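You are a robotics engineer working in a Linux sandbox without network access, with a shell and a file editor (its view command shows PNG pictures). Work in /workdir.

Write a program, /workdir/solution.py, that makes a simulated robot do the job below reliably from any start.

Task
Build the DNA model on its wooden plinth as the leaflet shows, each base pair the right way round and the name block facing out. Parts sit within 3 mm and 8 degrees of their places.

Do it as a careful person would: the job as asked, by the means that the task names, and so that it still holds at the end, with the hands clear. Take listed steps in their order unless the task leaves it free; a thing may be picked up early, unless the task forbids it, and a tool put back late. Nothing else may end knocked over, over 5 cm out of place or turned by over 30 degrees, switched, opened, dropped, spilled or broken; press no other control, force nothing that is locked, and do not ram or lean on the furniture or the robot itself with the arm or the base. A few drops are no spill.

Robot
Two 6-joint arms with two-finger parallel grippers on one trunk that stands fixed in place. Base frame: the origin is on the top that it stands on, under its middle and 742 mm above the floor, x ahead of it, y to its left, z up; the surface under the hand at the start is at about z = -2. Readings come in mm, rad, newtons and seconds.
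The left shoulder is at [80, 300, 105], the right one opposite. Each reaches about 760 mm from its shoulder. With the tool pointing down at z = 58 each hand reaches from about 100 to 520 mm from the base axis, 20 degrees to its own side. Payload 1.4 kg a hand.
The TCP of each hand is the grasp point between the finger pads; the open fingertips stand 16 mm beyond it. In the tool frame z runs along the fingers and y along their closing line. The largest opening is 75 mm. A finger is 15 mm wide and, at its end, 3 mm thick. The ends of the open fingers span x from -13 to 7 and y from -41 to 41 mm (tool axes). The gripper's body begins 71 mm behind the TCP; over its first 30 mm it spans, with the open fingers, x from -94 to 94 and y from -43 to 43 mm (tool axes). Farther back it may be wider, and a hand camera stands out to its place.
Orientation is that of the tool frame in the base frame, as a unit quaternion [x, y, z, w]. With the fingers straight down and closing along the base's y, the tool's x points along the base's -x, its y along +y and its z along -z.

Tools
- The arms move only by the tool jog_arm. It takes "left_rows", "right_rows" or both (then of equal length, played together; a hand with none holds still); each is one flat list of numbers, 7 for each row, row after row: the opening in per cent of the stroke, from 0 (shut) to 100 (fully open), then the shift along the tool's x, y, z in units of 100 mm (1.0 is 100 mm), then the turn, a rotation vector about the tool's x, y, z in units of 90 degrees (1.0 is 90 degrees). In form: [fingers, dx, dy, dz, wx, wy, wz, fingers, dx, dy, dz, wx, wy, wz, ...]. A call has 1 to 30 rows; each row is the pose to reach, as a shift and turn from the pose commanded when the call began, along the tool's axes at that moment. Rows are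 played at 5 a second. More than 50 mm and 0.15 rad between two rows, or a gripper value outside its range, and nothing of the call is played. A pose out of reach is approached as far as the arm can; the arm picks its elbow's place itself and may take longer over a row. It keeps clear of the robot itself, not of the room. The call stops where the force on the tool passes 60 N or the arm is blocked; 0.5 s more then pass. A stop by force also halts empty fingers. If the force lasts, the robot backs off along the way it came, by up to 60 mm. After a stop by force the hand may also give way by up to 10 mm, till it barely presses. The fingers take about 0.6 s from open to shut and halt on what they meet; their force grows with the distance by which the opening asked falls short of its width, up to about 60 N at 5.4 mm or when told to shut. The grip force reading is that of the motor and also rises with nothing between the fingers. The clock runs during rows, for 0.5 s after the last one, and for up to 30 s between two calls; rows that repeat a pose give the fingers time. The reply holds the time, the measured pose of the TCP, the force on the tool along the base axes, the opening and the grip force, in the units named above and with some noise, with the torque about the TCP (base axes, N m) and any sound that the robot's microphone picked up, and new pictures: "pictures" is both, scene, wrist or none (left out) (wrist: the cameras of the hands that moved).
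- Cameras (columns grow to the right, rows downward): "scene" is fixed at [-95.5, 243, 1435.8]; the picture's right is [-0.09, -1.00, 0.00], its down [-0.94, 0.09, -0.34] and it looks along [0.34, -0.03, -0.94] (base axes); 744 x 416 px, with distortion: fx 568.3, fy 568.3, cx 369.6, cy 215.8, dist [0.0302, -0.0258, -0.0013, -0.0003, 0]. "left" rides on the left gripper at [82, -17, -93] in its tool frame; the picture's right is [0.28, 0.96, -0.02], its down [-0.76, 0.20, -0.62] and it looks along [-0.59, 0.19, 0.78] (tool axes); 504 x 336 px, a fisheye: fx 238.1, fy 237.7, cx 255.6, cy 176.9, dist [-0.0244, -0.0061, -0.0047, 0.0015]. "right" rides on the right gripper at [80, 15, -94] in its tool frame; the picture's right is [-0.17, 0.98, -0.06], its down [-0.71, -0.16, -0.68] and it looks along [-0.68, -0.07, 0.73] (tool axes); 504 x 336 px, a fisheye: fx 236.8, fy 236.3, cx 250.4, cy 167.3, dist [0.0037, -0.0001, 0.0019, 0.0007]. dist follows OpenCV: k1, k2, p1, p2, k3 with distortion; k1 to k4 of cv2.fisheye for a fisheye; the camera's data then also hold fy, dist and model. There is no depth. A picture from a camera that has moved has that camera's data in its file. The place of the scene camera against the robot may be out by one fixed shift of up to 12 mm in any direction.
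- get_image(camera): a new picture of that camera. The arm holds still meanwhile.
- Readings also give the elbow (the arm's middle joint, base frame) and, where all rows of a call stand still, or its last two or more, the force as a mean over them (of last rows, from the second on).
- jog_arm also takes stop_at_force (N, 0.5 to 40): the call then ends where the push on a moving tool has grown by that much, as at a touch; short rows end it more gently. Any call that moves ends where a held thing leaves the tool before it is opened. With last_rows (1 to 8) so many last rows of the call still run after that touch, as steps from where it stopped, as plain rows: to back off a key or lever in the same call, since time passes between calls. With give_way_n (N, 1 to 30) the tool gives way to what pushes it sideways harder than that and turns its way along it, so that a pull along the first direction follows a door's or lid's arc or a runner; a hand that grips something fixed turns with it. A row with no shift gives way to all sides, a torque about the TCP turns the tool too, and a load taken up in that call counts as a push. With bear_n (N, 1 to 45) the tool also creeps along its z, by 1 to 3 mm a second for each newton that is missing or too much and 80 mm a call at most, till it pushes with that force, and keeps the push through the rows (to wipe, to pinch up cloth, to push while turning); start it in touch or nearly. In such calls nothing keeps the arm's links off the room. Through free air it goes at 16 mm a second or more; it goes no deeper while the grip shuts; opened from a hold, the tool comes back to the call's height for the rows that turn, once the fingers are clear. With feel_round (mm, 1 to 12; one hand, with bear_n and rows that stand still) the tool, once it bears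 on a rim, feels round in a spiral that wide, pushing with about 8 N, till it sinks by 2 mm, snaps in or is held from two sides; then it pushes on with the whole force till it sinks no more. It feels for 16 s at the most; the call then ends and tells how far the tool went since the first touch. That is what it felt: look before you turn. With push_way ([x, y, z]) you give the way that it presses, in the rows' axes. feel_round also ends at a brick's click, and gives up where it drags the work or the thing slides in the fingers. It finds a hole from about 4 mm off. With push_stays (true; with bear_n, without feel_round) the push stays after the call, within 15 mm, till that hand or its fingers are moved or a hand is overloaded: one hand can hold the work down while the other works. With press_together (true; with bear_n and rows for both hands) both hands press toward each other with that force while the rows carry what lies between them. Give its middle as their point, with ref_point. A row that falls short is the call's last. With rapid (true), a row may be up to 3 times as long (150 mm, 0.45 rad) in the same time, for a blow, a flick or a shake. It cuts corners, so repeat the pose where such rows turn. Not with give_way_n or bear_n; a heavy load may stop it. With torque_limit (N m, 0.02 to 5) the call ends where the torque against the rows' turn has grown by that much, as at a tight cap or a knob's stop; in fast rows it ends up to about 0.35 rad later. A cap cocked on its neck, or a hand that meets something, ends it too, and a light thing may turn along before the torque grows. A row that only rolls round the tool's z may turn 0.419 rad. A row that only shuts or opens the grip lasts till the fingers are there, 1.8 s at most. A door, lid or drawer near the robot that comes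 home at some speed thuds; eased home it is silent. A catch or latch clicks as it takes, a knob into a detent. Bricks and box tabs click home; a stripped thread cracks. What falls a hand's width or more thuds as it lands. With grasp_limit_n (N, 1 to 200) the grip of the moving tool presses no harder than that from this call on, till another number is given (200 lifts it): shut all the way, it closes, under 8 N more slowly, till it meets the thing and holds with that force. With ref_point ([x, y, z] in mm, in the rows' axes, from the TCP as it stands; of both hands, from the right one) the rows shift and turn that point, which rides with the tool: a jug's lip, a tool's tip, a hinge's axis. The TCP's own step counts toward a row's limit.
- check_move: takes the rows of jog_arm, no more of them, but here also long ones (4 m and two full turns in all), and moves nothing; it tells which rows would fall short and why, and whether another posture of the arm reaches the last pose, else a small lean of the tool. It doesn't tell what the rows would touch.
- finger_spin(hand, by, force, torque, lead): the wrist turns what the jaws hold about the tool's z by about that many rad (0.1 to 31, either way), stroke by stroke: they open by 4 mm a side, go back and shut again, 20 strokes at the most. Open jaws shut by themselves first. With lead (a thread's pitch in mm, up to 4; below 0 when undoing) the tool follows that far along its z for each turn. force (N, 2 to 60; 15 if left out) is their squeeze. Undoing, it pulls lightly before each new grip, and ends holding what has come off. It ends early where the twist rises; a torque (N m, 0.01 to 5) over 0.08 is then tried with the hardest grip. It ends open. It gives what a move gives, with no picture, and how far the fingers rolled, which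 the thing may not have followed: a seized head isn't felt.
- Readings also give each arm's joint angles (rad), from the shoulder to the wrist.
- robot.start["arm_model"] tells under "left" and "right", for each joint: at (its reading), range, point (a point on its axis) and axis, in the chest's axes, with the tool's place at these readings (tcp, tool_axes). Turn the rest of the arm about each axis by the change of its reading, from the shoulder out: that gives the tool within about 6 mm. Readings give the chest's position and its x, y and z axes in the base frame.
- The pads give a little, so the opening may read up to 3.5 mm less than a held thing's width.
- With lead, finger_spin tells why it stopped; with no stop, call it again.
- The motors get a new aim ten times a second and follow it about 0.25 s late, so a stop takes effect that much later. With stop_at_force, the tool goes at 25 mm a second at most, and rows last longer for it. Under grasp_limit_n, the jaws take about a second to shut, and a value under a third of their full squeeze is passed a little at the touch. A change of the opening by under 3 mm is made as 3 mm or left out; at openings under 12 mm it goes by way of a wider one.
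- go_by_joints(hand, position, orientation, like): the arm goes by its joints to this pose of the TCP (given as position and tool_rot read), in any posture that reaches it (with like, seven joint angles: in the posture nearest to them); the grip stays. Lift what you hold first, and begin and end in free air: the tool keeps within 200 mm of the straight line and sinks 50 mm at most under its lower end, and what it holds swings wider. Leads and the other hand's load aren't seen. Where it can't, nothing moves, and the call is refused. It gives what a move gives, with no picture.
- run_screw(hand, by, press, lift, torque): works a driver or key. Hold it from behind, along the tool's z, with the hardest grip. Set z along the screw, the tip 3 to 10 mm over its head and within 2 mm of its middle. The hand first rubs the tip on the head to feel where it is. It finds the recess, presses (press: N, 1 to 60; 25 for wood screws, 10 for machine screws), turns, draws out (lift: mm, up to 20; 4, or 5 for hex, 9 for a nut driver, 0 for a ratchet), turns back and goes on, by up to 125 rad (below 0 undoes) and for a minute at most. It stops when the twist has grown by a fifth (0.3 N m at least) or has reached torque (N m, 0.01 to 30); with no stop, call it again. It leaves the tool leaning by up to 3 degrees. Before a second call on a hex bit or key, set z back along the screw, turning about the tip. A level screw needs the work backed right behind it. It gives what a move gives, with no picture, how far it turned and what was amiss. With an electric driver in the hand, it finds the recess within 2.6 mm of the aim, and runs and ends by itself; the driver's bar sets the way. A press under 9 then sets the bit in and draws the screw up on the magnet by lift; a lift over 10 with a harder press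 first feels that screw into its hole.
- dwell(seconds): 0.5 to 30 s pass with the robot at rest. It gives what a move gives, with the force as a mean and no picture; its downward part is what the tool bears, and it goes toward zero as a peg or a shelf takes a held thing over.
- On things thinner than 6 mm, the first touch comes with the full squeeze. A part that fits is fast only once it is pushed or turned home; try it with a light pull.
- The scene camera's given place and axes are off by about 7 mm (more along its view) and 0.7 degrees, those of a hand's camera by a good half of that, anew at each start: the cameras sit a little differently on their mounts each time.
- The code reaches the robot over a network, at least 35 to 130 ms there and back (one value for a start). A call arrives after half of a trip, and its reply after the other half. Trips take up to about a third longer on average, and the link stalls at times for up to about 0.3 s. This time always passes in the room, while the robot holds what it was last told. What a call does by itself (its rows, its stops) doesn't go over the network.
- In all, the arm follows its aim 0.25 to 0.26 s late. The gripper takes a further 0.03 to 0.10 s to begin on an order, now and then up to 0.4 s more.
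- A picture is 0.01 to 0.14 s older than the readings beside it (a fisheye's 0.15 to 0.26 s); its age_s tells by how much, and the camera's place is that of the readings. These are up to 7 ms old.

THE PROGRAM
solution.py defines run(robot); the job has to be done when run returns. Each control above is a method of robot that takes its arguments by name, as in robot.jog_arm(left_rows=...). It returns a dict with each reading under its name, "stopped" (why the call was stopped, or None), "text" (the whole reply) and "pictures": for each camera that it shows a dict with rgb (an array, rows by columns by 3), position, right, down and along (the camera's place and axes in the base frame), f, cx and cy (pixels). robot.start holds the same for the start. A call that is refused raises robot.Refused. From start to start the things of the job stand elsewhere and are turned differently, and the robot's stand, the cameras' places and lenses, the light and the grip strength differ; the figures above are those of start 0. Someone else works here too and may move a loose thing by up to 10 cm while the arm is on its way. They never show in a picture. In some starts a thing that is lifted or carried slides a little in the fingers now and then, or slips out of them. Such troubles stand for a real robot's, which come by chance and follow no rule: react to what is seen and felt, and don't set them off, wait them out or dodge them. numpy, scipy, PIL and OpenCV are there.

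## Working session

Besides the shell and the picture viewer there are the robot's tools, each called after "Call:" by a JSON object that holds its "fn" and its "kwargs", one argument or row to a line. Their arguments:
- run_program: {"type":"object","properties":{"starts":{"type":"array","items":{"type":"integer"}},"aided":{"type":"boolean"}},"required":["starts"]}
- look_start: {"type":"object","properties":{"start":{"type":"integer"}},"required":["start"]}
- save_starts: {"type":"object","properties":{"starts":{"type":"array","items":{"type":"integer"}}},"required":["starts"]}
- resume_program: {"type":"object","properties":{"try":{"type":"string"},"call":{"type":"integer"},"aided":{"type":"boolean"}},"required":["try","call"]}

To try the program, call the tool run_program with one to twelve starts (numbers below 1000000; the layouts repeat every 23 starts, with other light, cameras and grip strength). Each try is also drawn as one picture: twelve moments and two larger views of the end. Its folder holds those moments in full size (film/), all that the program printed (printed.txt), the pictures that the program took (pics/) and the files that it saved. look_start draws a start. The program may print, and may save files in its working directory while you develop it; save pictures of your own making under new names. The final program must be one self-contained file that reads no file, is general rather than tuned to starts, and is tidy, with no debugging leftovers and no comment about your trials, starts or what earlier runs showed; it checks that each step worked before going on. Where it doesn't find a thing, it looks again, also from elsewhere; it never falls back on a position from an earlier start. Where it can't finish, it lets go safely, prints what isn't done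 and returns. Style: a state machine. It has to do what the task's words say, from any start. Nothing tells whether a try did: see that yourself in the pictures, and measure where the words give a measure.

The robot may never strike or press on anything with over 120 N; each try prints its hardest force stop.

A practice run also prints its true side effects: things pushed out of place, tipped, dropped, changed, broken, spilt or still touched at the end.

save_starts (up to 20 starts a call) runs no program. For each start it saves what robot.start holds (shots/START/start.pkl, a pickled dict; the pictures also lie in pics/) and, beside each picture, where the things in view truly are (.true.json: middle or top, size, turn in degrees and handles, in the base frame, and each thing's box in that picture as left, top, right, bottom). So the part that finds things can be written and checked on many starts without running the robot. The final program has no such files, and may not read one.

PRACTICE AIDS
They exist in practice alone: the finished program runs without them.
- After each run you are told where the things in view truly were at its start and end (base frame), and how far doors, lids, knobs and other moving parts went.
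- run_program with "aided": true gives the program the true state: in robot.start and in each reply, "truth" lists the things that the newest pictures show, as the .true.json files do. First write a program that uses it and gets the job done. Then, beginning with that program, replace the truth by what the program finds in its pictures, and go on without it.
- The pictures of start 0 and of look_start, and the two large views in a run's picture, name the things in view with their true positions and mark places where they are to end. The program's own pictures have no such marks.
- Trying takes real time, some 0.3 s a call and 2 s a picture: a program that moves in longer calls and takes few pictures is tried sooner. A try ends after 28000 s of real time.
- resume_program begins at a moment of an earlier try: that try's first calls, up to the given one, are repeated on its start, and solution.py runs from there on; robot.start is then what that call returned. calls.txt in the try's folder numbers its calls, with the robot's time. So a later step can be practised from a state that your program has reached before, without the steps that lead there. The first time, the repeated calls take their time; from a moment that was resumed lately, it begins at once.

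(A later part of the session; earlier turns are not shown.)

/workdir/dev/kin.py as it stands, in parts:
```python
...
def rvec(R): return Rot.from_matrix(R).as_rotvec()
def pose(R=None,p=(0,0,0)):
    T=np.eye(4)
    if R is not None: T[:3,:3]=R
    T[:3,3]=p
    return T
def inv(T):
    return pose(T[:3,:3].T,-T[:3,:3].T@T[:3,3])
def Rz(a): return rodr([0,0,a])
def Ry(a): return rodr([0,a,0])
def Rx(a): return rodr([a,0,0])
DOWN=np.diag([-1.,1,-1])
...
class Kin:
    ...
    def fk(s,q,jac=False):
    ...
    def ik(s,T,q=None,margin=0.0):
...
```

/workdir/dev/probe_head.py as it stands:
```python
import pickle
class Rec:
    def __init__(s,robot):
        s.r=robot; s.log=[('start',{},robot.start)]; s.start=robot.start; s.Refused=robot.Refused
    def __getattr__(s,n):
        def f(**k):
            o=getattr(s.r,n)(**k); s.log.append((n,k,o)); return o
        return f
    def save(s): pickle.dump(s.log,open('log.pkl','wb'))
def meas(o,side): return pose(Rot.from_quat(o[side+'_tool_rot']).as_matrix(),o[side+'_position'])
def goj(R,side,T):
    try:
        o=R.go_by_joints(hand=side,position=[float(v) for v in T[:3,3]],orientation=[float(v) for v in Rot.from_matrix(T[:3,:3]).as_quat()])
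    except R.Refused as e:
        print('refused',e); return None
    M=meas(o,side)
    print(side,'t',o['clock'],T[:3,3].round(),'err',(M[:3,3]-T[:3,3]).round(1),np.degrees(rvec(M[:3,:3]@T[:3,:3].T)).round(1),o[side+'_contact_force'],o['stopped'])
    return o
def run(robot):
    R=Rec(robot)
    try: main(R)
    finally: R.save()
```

View /workdir/runs/004_start0/film.png

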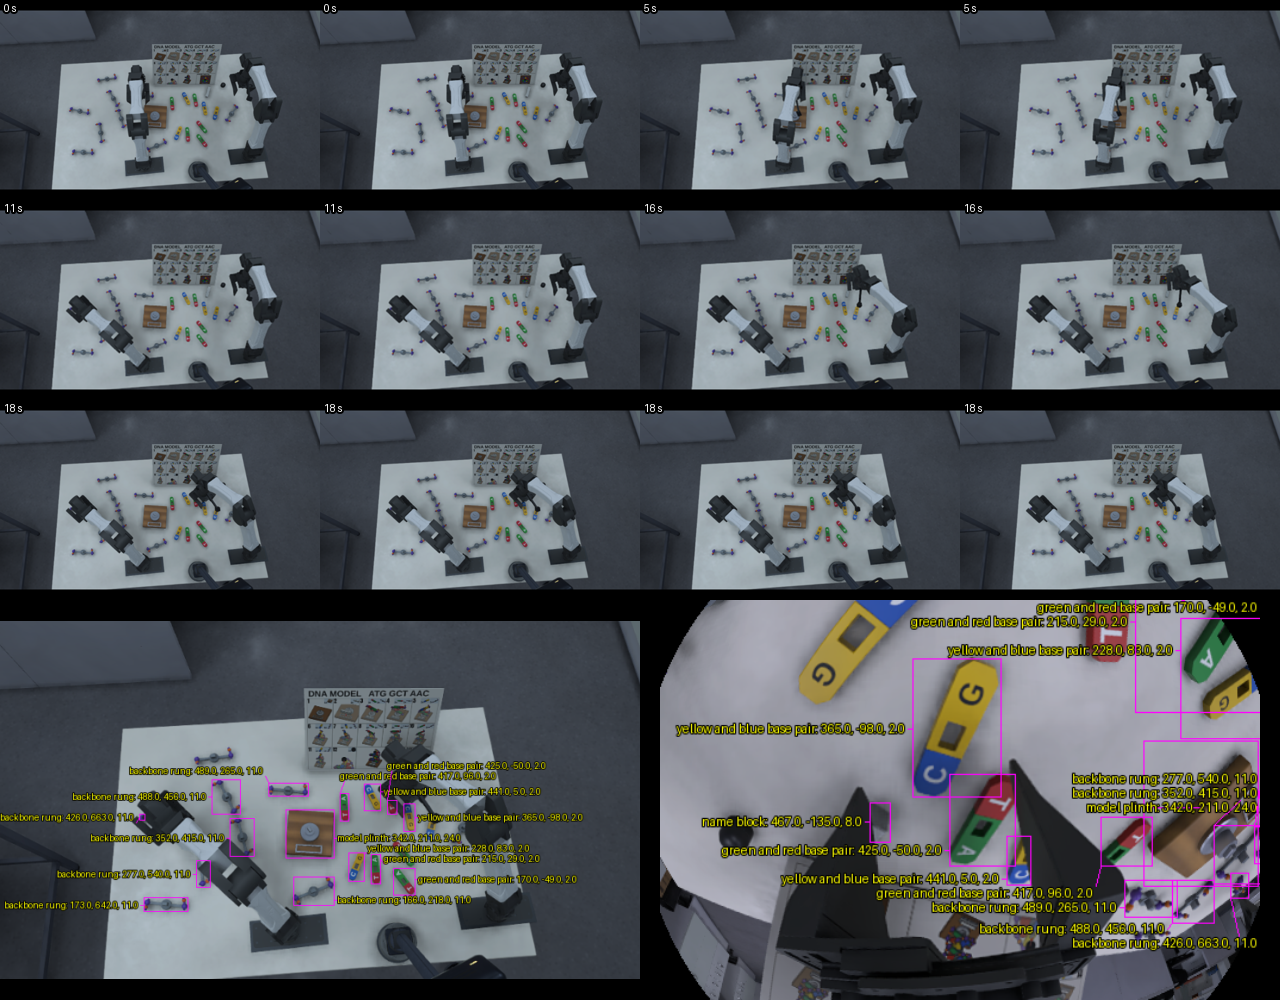

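```bash
cd /workdir; cat > dev/show.py <<'E'
import sys,cv2,numpy as np
# usage: show.py out scale cols files...   (hand pictures are turned upright)
out,sc,cols=sys.argv[1],float(sys.argv[2]),int(sys.argv[3])
ims=[]
for f in sys.argv[4:]:
    crop=None
    if '@' in f: f,c=f.split('@'); crop=list(map(int,c.split(',')))
    im=cv2.imread(f)
    if 'left' in f or 'right' in f: im=im[::-1,::-1]
    if crop: im=im[crop[1]:crop[1]+crop[3],crop[0]:crop[0]+crop[2]]
    im=cv2.resize(im,None,fx=sc,fy=sc,interpolation=cv2.INTER_CUBIC if sc>1 else cv2.INTER_AREA)
    cv2.putText(im,f.split('/')[-1][:-4],(3,14),0,.5,(0,255,255),1)
    ims.append(im)
h=max(i.shape[0] for i in ims);w=max(i.shape[1] for i in ims)
ims=[cv2.copyMakeBorder(i,0,h-i.shape[0],0,w-i.shape[1],0) for i in ims]
while len(ims)%cols: ims.append(ims[0]*0)
cv2.imwrite(out,np.vstack([np.hstack(ims[i:i+cols]) for i in range(0,len(ims),cols)]))
E
P=runs/004_start0/pics; python3 dev/show.py view/a.png 1.9 2 $P/003_left.png $P/007_left.png $P/028_right.png $P/030_right.png; python3 dev/show.py view/b.png 1.9 2 $P/013_left.png $P/018_left.png $P/020_left.png $P/023_left.png $P/035_right.png $P/037_right.png
```

```text
(no output)
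```

View /workdir/view/a.png

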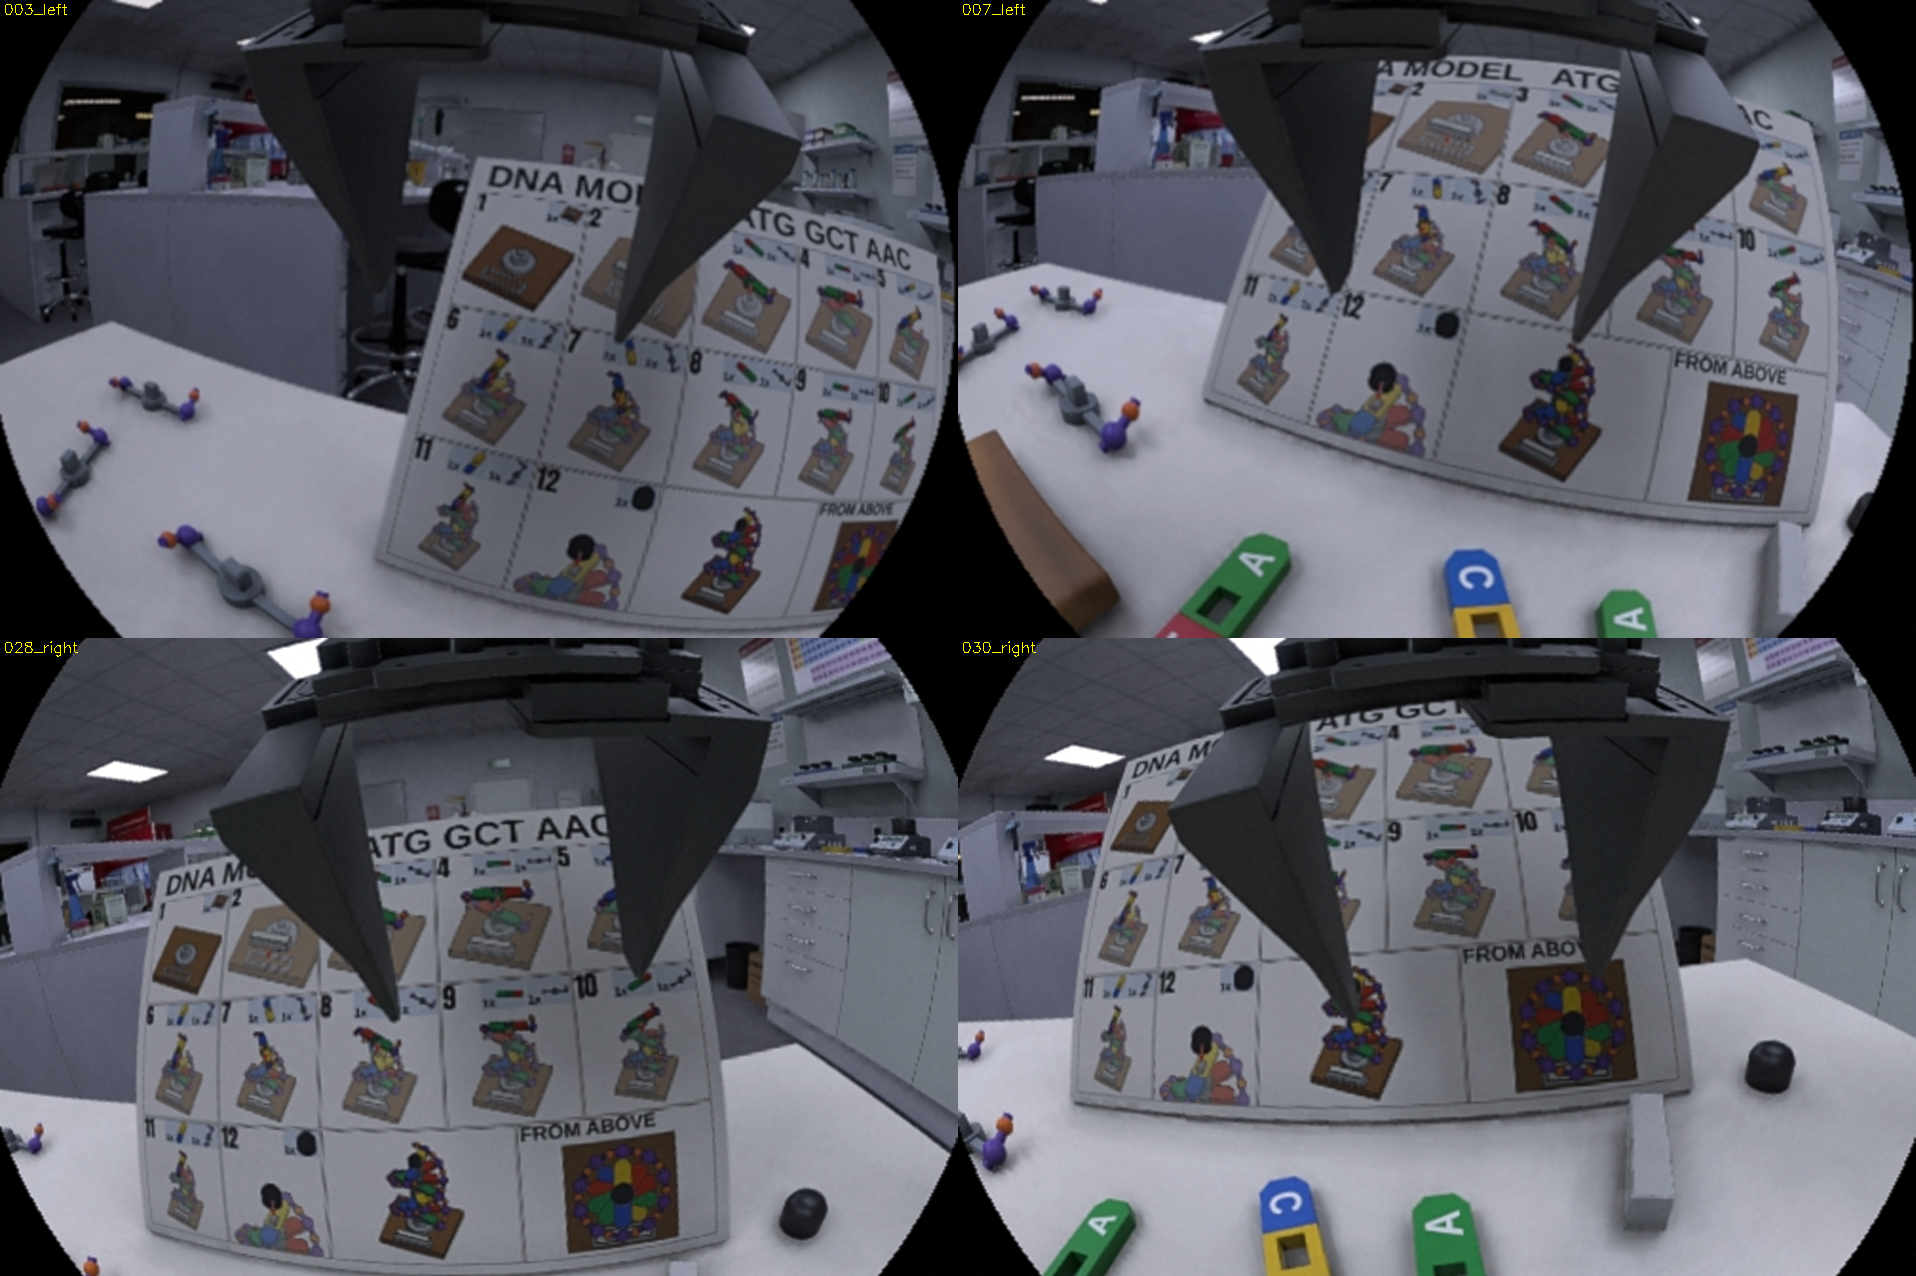

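View /workdir/view/b.png

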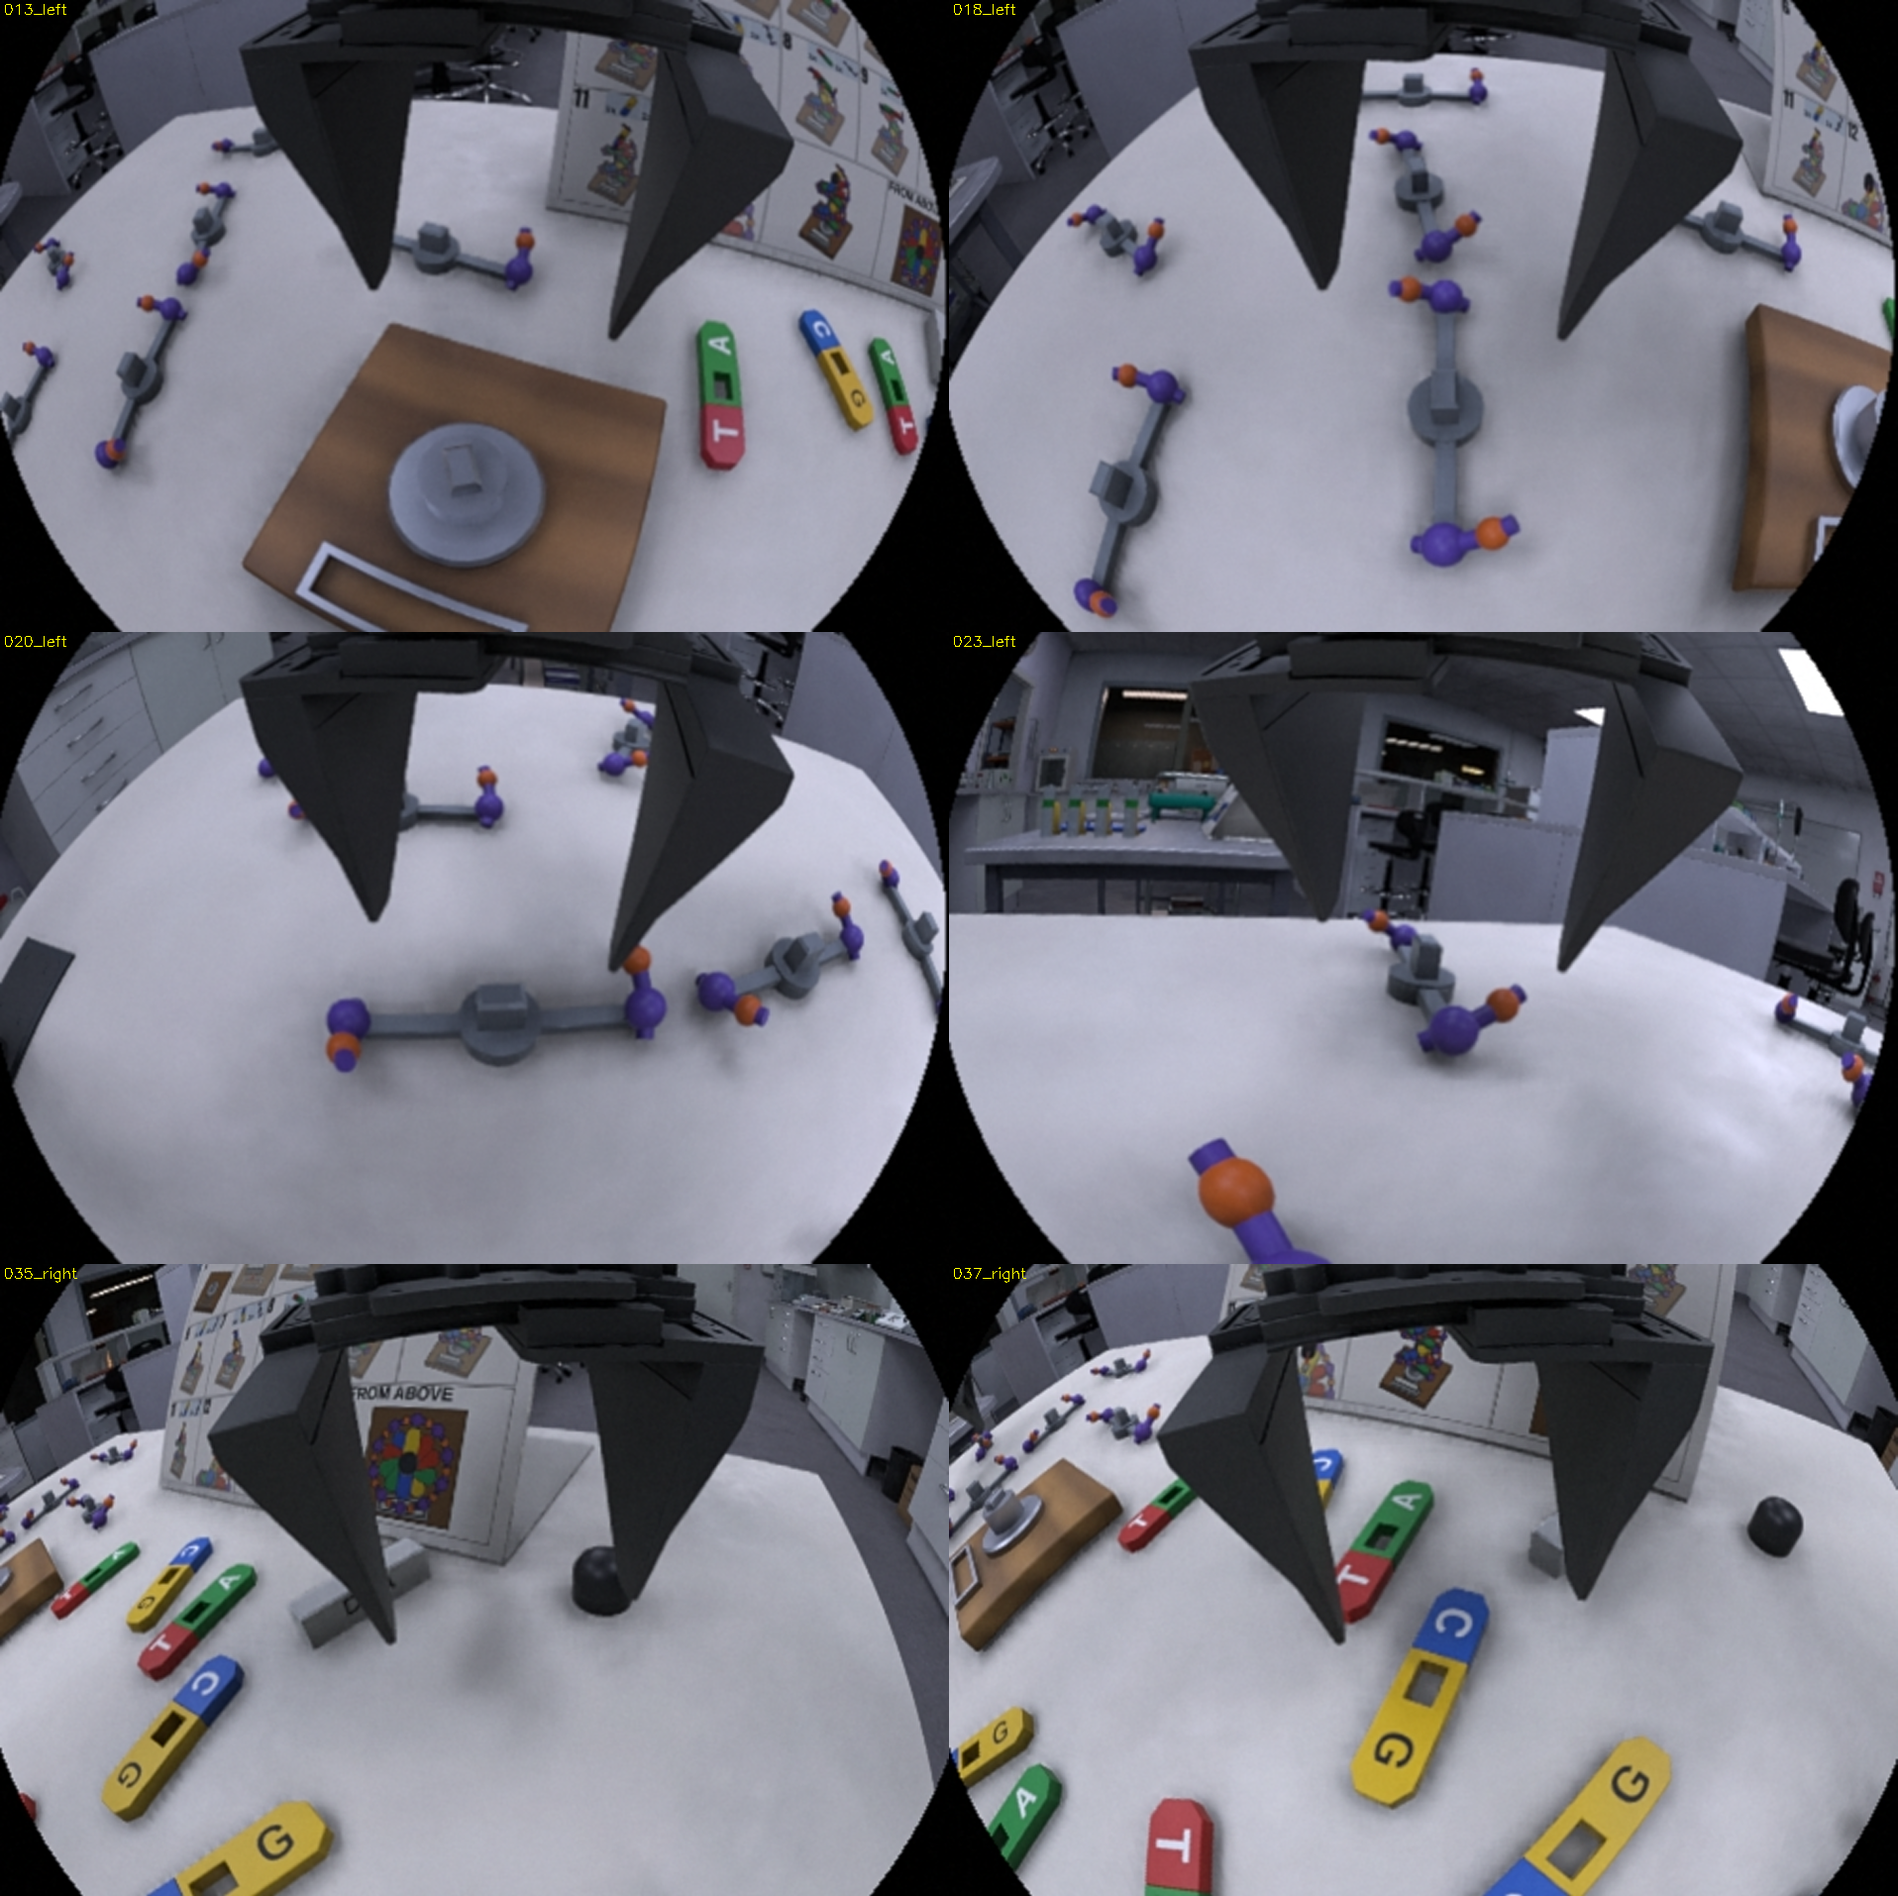

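```bash
cd /workdir; P=runs/004_start0/pics; python3 dev/show.py view/a.png 5 3 $P/013_left.png@195,210,110,100 $P/018_left.png@210,135,110,110 $P/020_left.png@215,160,110,100 $P/023_left.png@205,135,110,100 $P/037_right.png@200,170,110,120 $P/037_right.png@0,90,110,120
```

```text
(no output)
```

View /workdir/view/a.png

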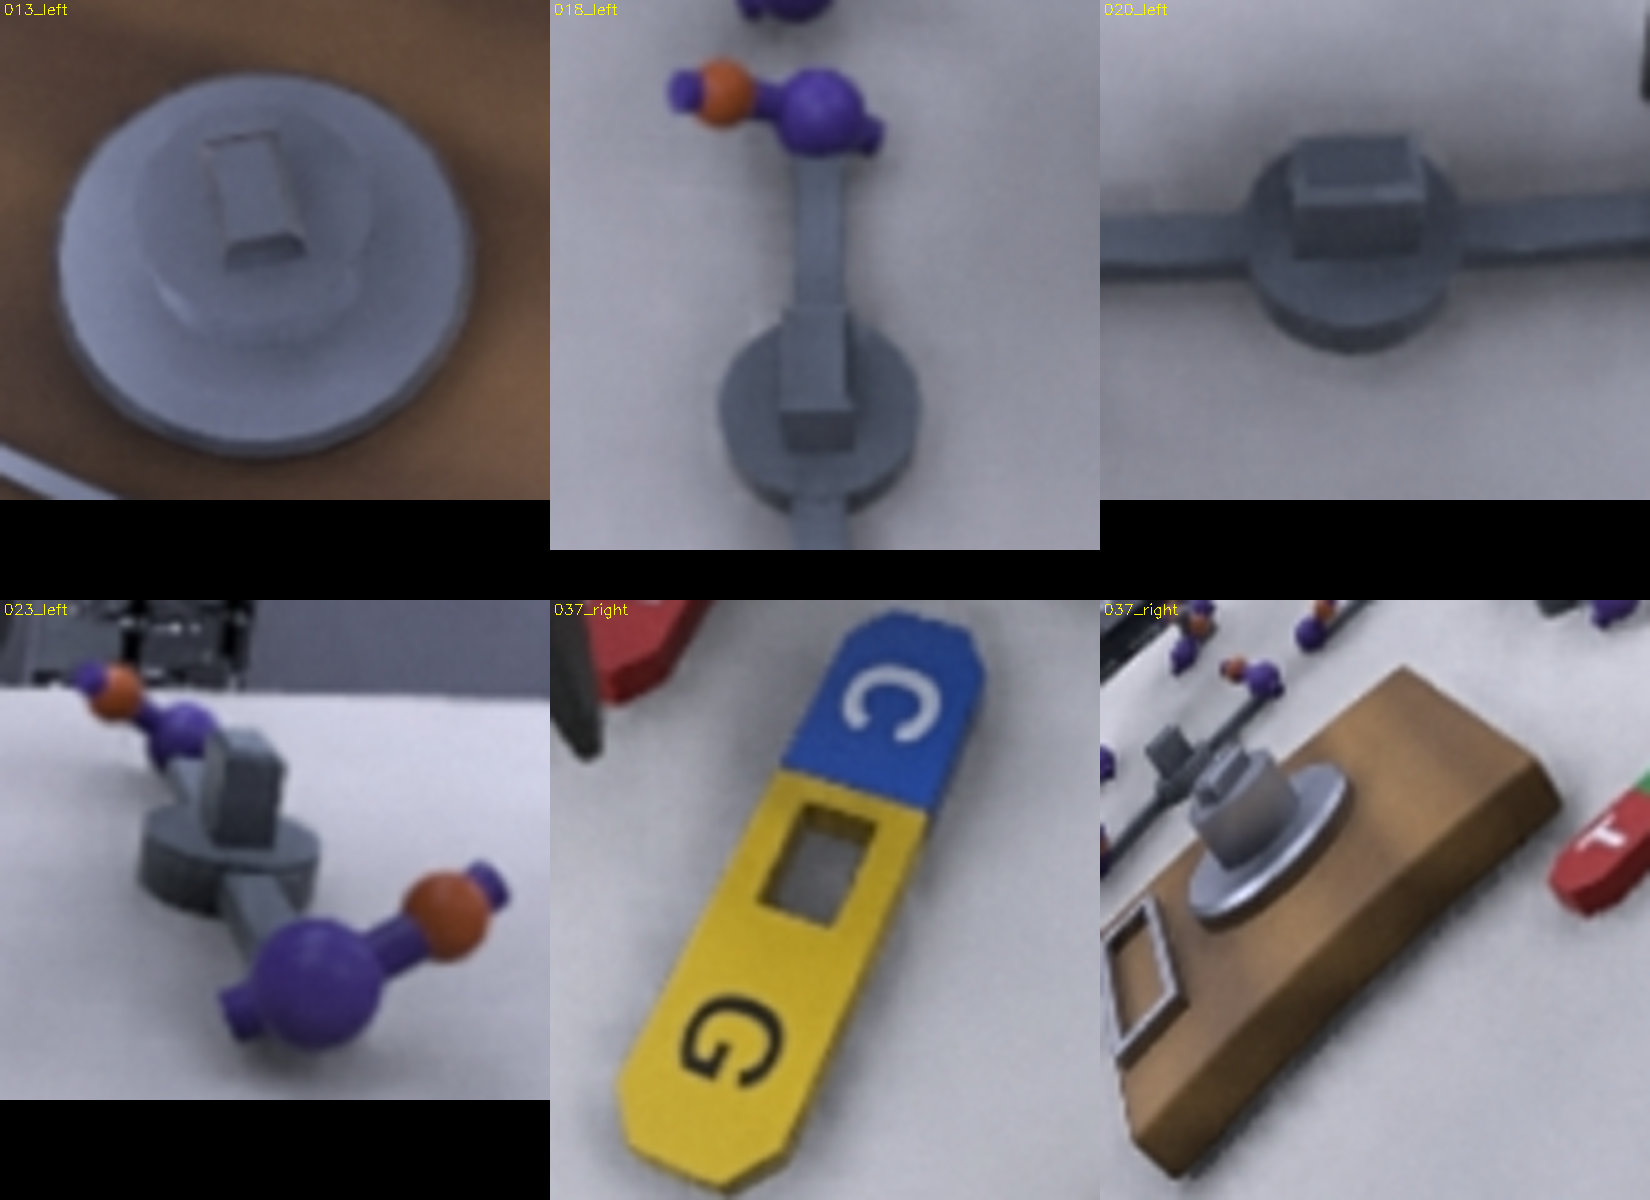

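```bash
cd /workdir; cat >> dev/probe_head.py <<'E'
class PArm:
    def __init__(s,R,side):
        s.R=R;s.side=side;s.k=Kin(R.start,side);s.open=100.
        s.q=s.k.at.copy(); s.q[3]-=0.2; goj(R,side,s.k.fk(s.q))
    def rows(s,qs,opens=None):
        C=inv(s.k.fk(s.q)); out=[]
        for i,q in enumerate(qs):
            D=C@s.k.fk(q); out+=[s.open if opens is None else opens[i],*(D[:3,3]/100),*(rvec(D[:3,:3])/(np.pi/2))]
        return [float(v) for v in out]
    def play(s,qs,opens=None,**k):
        o=s.R.jog_arm(**{s.side+'_rows':s.rows(qs,opens)},**k); s.q=np.array(qs[-1]); o['qcmd']=s.q.copy(); o['side']=s.side
        if o['stopped']: print('STOP',o['text'])
        return o
    def toq(s,q,hold=1,**k):
        A,B=s.k.fk(s.q),s.k.fk(q)
        n=int(max(np.linalg.norm(A[:3,3]-B[:3,3])/35,np.abs(q-s.q).sum()/0.25,np.linalg.norm(rvec(A[:3,:3].T@B[:3,:3]))/0.11))+1
        qs=[s.q+(q-s.q)*(i+1)/n for i in range(n)]+[q]*hold
        while len(qs)>20: s.play(qs[:20]); qs=qs[20:]
        return s.play(qs,**k)
    def ok(s,T):
        q,e,m=s.k.ik(T); return q if e<0.1 and m.min()>0.03 else None
    def to(s,T,**k):
        q=s.ok(T)
        if q is None: print('no ik',T[:3,3]); return None
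        return s.toq(q,**k)
    def aim(s,p,lean,roll,side=0):
        b=np.arctan2(p[1]-s.k.pt[0][1],p[0]-60)
        return pose(Rz(b)@Ry(-np.radians(lean))@Rx(np.radians(side))@Rz(np.radians(roll))@DOWN,p)
E
cat > dev/p2.py <<'E'
def main(R):
    rng=np.random.default_rng(1)
    L=PArm(R,'left'); Rr=PArm(R,'right')
    print(R.check_move(left_rows=[100,0,0,0,0,0,0]))
    print(R.check_move(left_rows=[100,0,0,-3,0,0,0]))
    def tour(A,spots):
        for (x,y,z,n) in spots:
            for lean in range(0,50,5):
                if A.ok(A.aim([x,y,140],lean,0)) is not None: A.to(A.aim([x,y,140],lean,0),pictures='wrist'); hi=A.q.copy(); break
            for i in range(n):
                for t in range(500):
                    T=A.aim([x,y,z+rng.uniform(0,25)],rng.uniform(-10,40),rng.uniform(-110,110),rng.uniform(-22,22))
                    T[:3,3]+=-T[:3,0]*[1,1,0]*rng.uniform(0,25)
                    cam=T@[82,0,-93,1]
                    if A.ok(T) is not None and cam[2]>z+35: break
                else: continue
                A.to(T,pictures='wrist')
            A.toq(hi)
    L.to(L.aim([300,640,70],0,0))
    for o in (100,75,50,28,12,0,100):
        L.open=o; r=L.play([L.q]*3,pictures='wrist'); print(o,r['left_finger_gap'],r['left_finger_force'],r['clock'])
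    tour(L,[(277,540,55,8),(173,642,55,4),(352,415,60,5),(488,456,60,4),(342,211,85,12),(228,83,50,6),(400,96,60,4)])
    L.to(L.aim([350,350,150],10,0))
    Rr.to(Rr.aim([260,-260,70],0,0))
    for o in (100,75,50,28,12,0,100):
        Rr.open=o; r=Rr.play([Rr.q]*3,pictures='wrist'); print(o,r['right_finger_gap'],r['right_finger_force'])
    tour(Rr,[(320,-260,55,6),(365,-98,40,8),(230,-50,40,6),(455,-145,55,6),(500,-240,55,5)])
    Rr.to(pose(Rz(np.radians(80))@Ry(-np.radians(55))@DOWN,[330,-20,190]))
    for roll in (0,90,-90):
        L.to(pose(Rz(np.radians(roll))@DOWN,[330,170,120])); R.get_image(camera='right')
    R.get_image(camera='scene')
E
cat dev/kin.py dev/probe_head.py dev/p2.py > solution.py
```

```text
(no output)
```

Call:
{"fn": "run_program", "kwargs": {
  "starts": [0]
}}

```text
start 0: the program crashed; ended at 285 s after 111 calls; force stops 0; side effects: none; picture: runs/005_start0/film.png
truly, at the start (base frame, mm): model plinth middle [342.0, 211.0, 24.0], turned -99.0 degrees; name block middle [467.0, -135.0, 8.0], turned -24.0 degrees; backbone rung middle [166.0, 218.0, 11.0], turned -75.0 degrees; green and red base pair middle [170.0, -49.0, 2.0], turned 29.0 degrees; backbone rung middle [352.0, 415.0, 11.0], turned 11.0 degrees; green and red base pair middle [417.0, 96.0, 2.0], turned -2.0 degrees; backbone rung middle [277.0, 540.0, 11.0], turned 3.0 degrees; yellow and blue base pair middle [228.0, 83.0, 2.0], turned -29.0 degrees; backbone rung middle [173.0, 642.0, 11.0], turned -102.0 degrees; yellow and blue base pair middle [441.0, 5.0, 2.0], turned -162.0 degrees; backbone rung middle [489.0, 265.0, 11.0], turned 77.0 degrees; yellow and blue base pair middle [365.0, -98.0, 2.0], turned -179.0 degrees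; backbone rung middle [488.0, 456.0, 11.0], turned 22.0 degrees; green and red base pair middle [215.0, 29.0, 2.0], turned -3.0 degrees; backbone rung middle [426.0, 663.0, 11.0], turned 69.0 degrees; green and red base pair middle [425.0, -50.0, 2.0], turned 2.0 degrees
truly, at the end (base frame, mm): model plinth middle [342.0, 211.0, 24.0], turned -99.0 degrees; name block middle [467.0, -135.0, 8.0], turned -24.0 degrees; backbone rung middle [166.0, 218.0, 11.0], turned -75.0 degrees; green and red base pair middle [170.0, -49.0, 2.0], turned 29.0 degrees; backbone rung middle [352.0, 415.0, 11.0], turned 11.0 degrees; green and red base pair middle [417.0, 96.0, 2.0], turned -2.0 degrees; backbone rung middle [277.0, 540.0, 11.0], turned 3.0 degrees; yellow and blue base pair middle [228.0, 83.0, 2.0], turned -29.0 degrees; backbone rung middle [173.0, 642.0, 11.0], turned -102.0 degrees; yellow and blue base pair middle [441.0, 5.0, 2.0], turned -162.0 degrees; backbone rung middle [489.0, 265.0, 11.0], turned 77.0 degrees; yellow and blue base pair middle [365.0, -100.0, 2.0], turned -177.0 degrees; backbone rung middle [488.0, 456.0, 11.0], turned 22.0 degrees; green and red base pair middle [215.0, 29.0, 2.0], turned -3.0 degrees; backbone rung middle [426.0, 663.0, 11.0], turned 69.0 degrees; green and red base pair middle [425.0, -50.0, 2.0], turned 2.0 degrees
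left t 0.8 [445. 297. 112.] err [-2.   0.   0.3] [-0.1  0.5 -0.1] [-1.3, 0.1, 0.0] None
right t 1.6 [ 446. -296.  116.] err [-2.7  0.  -0.2] [0.1 0.7 0.1] [-3.3, -0.1, -0.5] None
{'stopped': None, 'text': 'every row is in reach', 'every row is in reach': '', 'pictures': {}}
{'stopped': None, 'text': 'left hand would fall short: row 1 (row 1: joint 4 at its end (1 is at the shoulder); short by 217.0 mm and 0.0 rad; no clear posture reaches the last pose from here)', 'left hand would fall short': 'row 1 (row 1: joint 4 at its end (1 is at the shoulder); short by 217.0 mm and 0.0 rad; no clear posture reaches the last pose from here)', 'pictures': {}}
100 75.0 0.1 5.8
75 56.1 0.2 7.2
50 38.1 0.0 8.5
28 21.0 0.3 9.9
12 9.9 0.0 11.2
0 0.0 46.5 12.4
100 75.0 0.1 14.0
100 75.0 0.0
75 56.1 0.0
50 38.1 0.0
28 21.0 0.0
12 9.9 0.1
0 0.0 45.7
100 74.7 0.0
Traceback (most recent call last):
  File "solution.py", line 71, in run
    try: main(R)
         ~~~~^^^
  File "solution.py", line 127, in main
    tour(Rr,[(320,-260,55,6),(365,-98,40,8),(230,-50,40,6),(455,-145,55,6),(500,-240,55,5)])
    ~~~~^^^^^^^^^^^^^^^^^^^^^^^^^^^^^^^^^^^^^^^^^^^^^^^^^^^^^^^^^^^^^^^^^^^^^^^^^^^^^^^^^^^^
  File "solution.py", line 117, in tour
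    A.to(T,pictures='wrist')
    ~~~~^^^^^^^^^^^^^^^^^^^^
  File "solution.py", line 97, in to
    return s.toq(q,**k)
           ~~~~~^^^^^^^
  File "solution.py", line 90, in toq
    while len(qs)>20: s.play(qs[:20]); qs=qs[20:]
                      ~~~~~~^^^^^^^^^
  File "solution.py", line 83, in play
    o=s.R.jog_arm(**{s.side+'_rows':s.rows(qs,opens)},**k); s.q=np.array(qs[-1]); o['qcmd']=s.q.copy(); o['side']=s.side
  File "solution.py", line 57, in f
    o=getattr(s.r,n)(**k); s.log.append((n,k,o)); return o
Refused: row 1 steps farther than a row can; nothing moved
```

```bash
cd /workdir; ls runs; cat runs/005*/printed.txt | cut -c1-700; ls runs/005*/pics | tail -12
```

```text
002_start1
004_start0
005_start0
left t 0.8 [445. 297. 112.] err [-2.   0.   0.3] [-0.1  0.5 -0.1] [-1.3, 0.1, 0.0] None
right t 1.6 [ 446. -296.  116.] err [-2.7  0.  -0.2] [0.1 0.7 0.1] [-3.3, -0.1, -0.5] None
{'stopped': None, 'text': 'every row is in reach', 'every row is in reach': '', 'pictures': {}}
{'stopped': None, 'text': 'left hand would fall short: row 1 (row 1: joint 4 at its end (1 is at the shoulder); short by 217.0 mm and 0.0 rad; no clear posture reaches the last pose from here)', 'left hand would fall short': 'row 1 (row 1: joint 4 at its end (1 is at the shoulder); short by 217.0 mm and 0.0 rad; no clear posture reaches the last pose from here)', 'pictures': {}}
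100 75.0 0.1 5.8
75 56.1 0.2 7.2
50 38.1 0.0 8.5
28 21.0 0.3 9.9
12 9.9 0.0 11.2
0 0.0 46.5 12.4
100 75.0 0.1 14.0
100 75.0 0.0
75 56.1 0.0
50 38.1 0.0
28 21.0 0.0
12 9.9 0.1
0 0.0 45.7
100 74.7 0.0
Traceback (most recent call last):
  File "solution.py", line 71, in run
    try: main(R)
         ~~~~^^^
  File "solution.py", line 127, in main
    tour(Rr,[(320,-260,55,6),(365,-98,40,8),(230,-50,40,6),(455,-145,55,6),(500,-240,55,5)])
    ~~~~^^^^^^^^^^^^^^^^^^^^^^^^^^^^^^^^^^^^^^^^^^^^^^^^^^^^^^^^^^^^^^^^^^^^^^^^^^^^^^^^^^^^
  File "solution.py", line 117, in tour
    A.to(T,pictures='wrist')
    ~~~~^^^^^^^^^^^^^^^^^^^^
  File "solution.py", line 97, in to
    return s.toq(q,**k)
           ~~~~~^^^^^^^
  File "solution.py", line 90, in toq
    while len(qs)>20: s.play(qs[:20]); qs=qs[20:]
                      ~~~~~~^^^^^^^^^
  File "solution.py", line 83, in play
    o=s.R.jog_arm(**{s.side+'_rows':s.rows(qs,opens)},**k); s.q=np.array(qs[-1]); o['qcmd']=s.q.copy(); o['side']=s.side
  File "solution.py", line 57, in f
    o=getattr(s.r,n)(**k); s.log.append((n,k,o)); return o
Refused: row 1 steps farther than a row can; nothing moved
135_right.json
135_right.png
136_right.json
136_right.png
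137_right.json
137_right.png
140_right.json
140_right.png
141_right.json
141_right.png
142_right.json
142_right.png
```

```bash
cd /workdir; cat > dev/t.py <<'E'
import pickle,cv2,numpy as np
log=pickle.load(open('/workdir/runs/005_start0/log.pkl','rb'))
V=[(o,c,p) for n,k,o in log[1:] for c,p in o['pictures'].items()]
print(len(V),[(i,c[0],o[c+'_finger_gap']) for i,(o,c,p) in enumerate(V) if o[c+'_finger_gap']<70])
i0=[i for i,(o,c,p) in enumerate(V) if c=='right'][0]
ims=[]
for i in (0,3,i0,i0+3):
    im=V[i][2]['rgb'][120:336,70:400,::-1]
    im=(255*(im/255.)**0.55).astype(np.uint8)
    im=cv2.resize(im,None,fx=3,fy=3,interpolation=cv2.INTER_CUBIC)
    for x in range(80,400,20): cv2.line(im,((x-70)*3+1,0),((x-70)*3+1,8),(0,0,255)); cv2.putText(im,str(x),((x-70)*3-10,20),0,.35,(0,0,255))
    for y in range(140,336,20): cv2.line(im,(0,(y-120)*3+1),(8,(y-120)*3+1),(0,0,255)); cv2.putText(im,str(y),(10,(y-120)*3+4),0,.35,(0,0,255))
    ims.append(im)
cv2.imwrite('/workdir/view/a.png',np.vstack([np.hstack(ims[:2]),np.hstack(ims[2:])]))
E
python3 dev/t.py
```

```text
83 [(1, 'l', 56.1), (2, 'l', 38.1), (3, 'l', 21.0), (4, 'l', 9.9), (5, 'l', 0.0), (58, 'r', 56.1), (59, 'r', 38.1), (60, 'r', 21.0), (61, 'r', 9.9), (62, 'r', 0.0)]
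```

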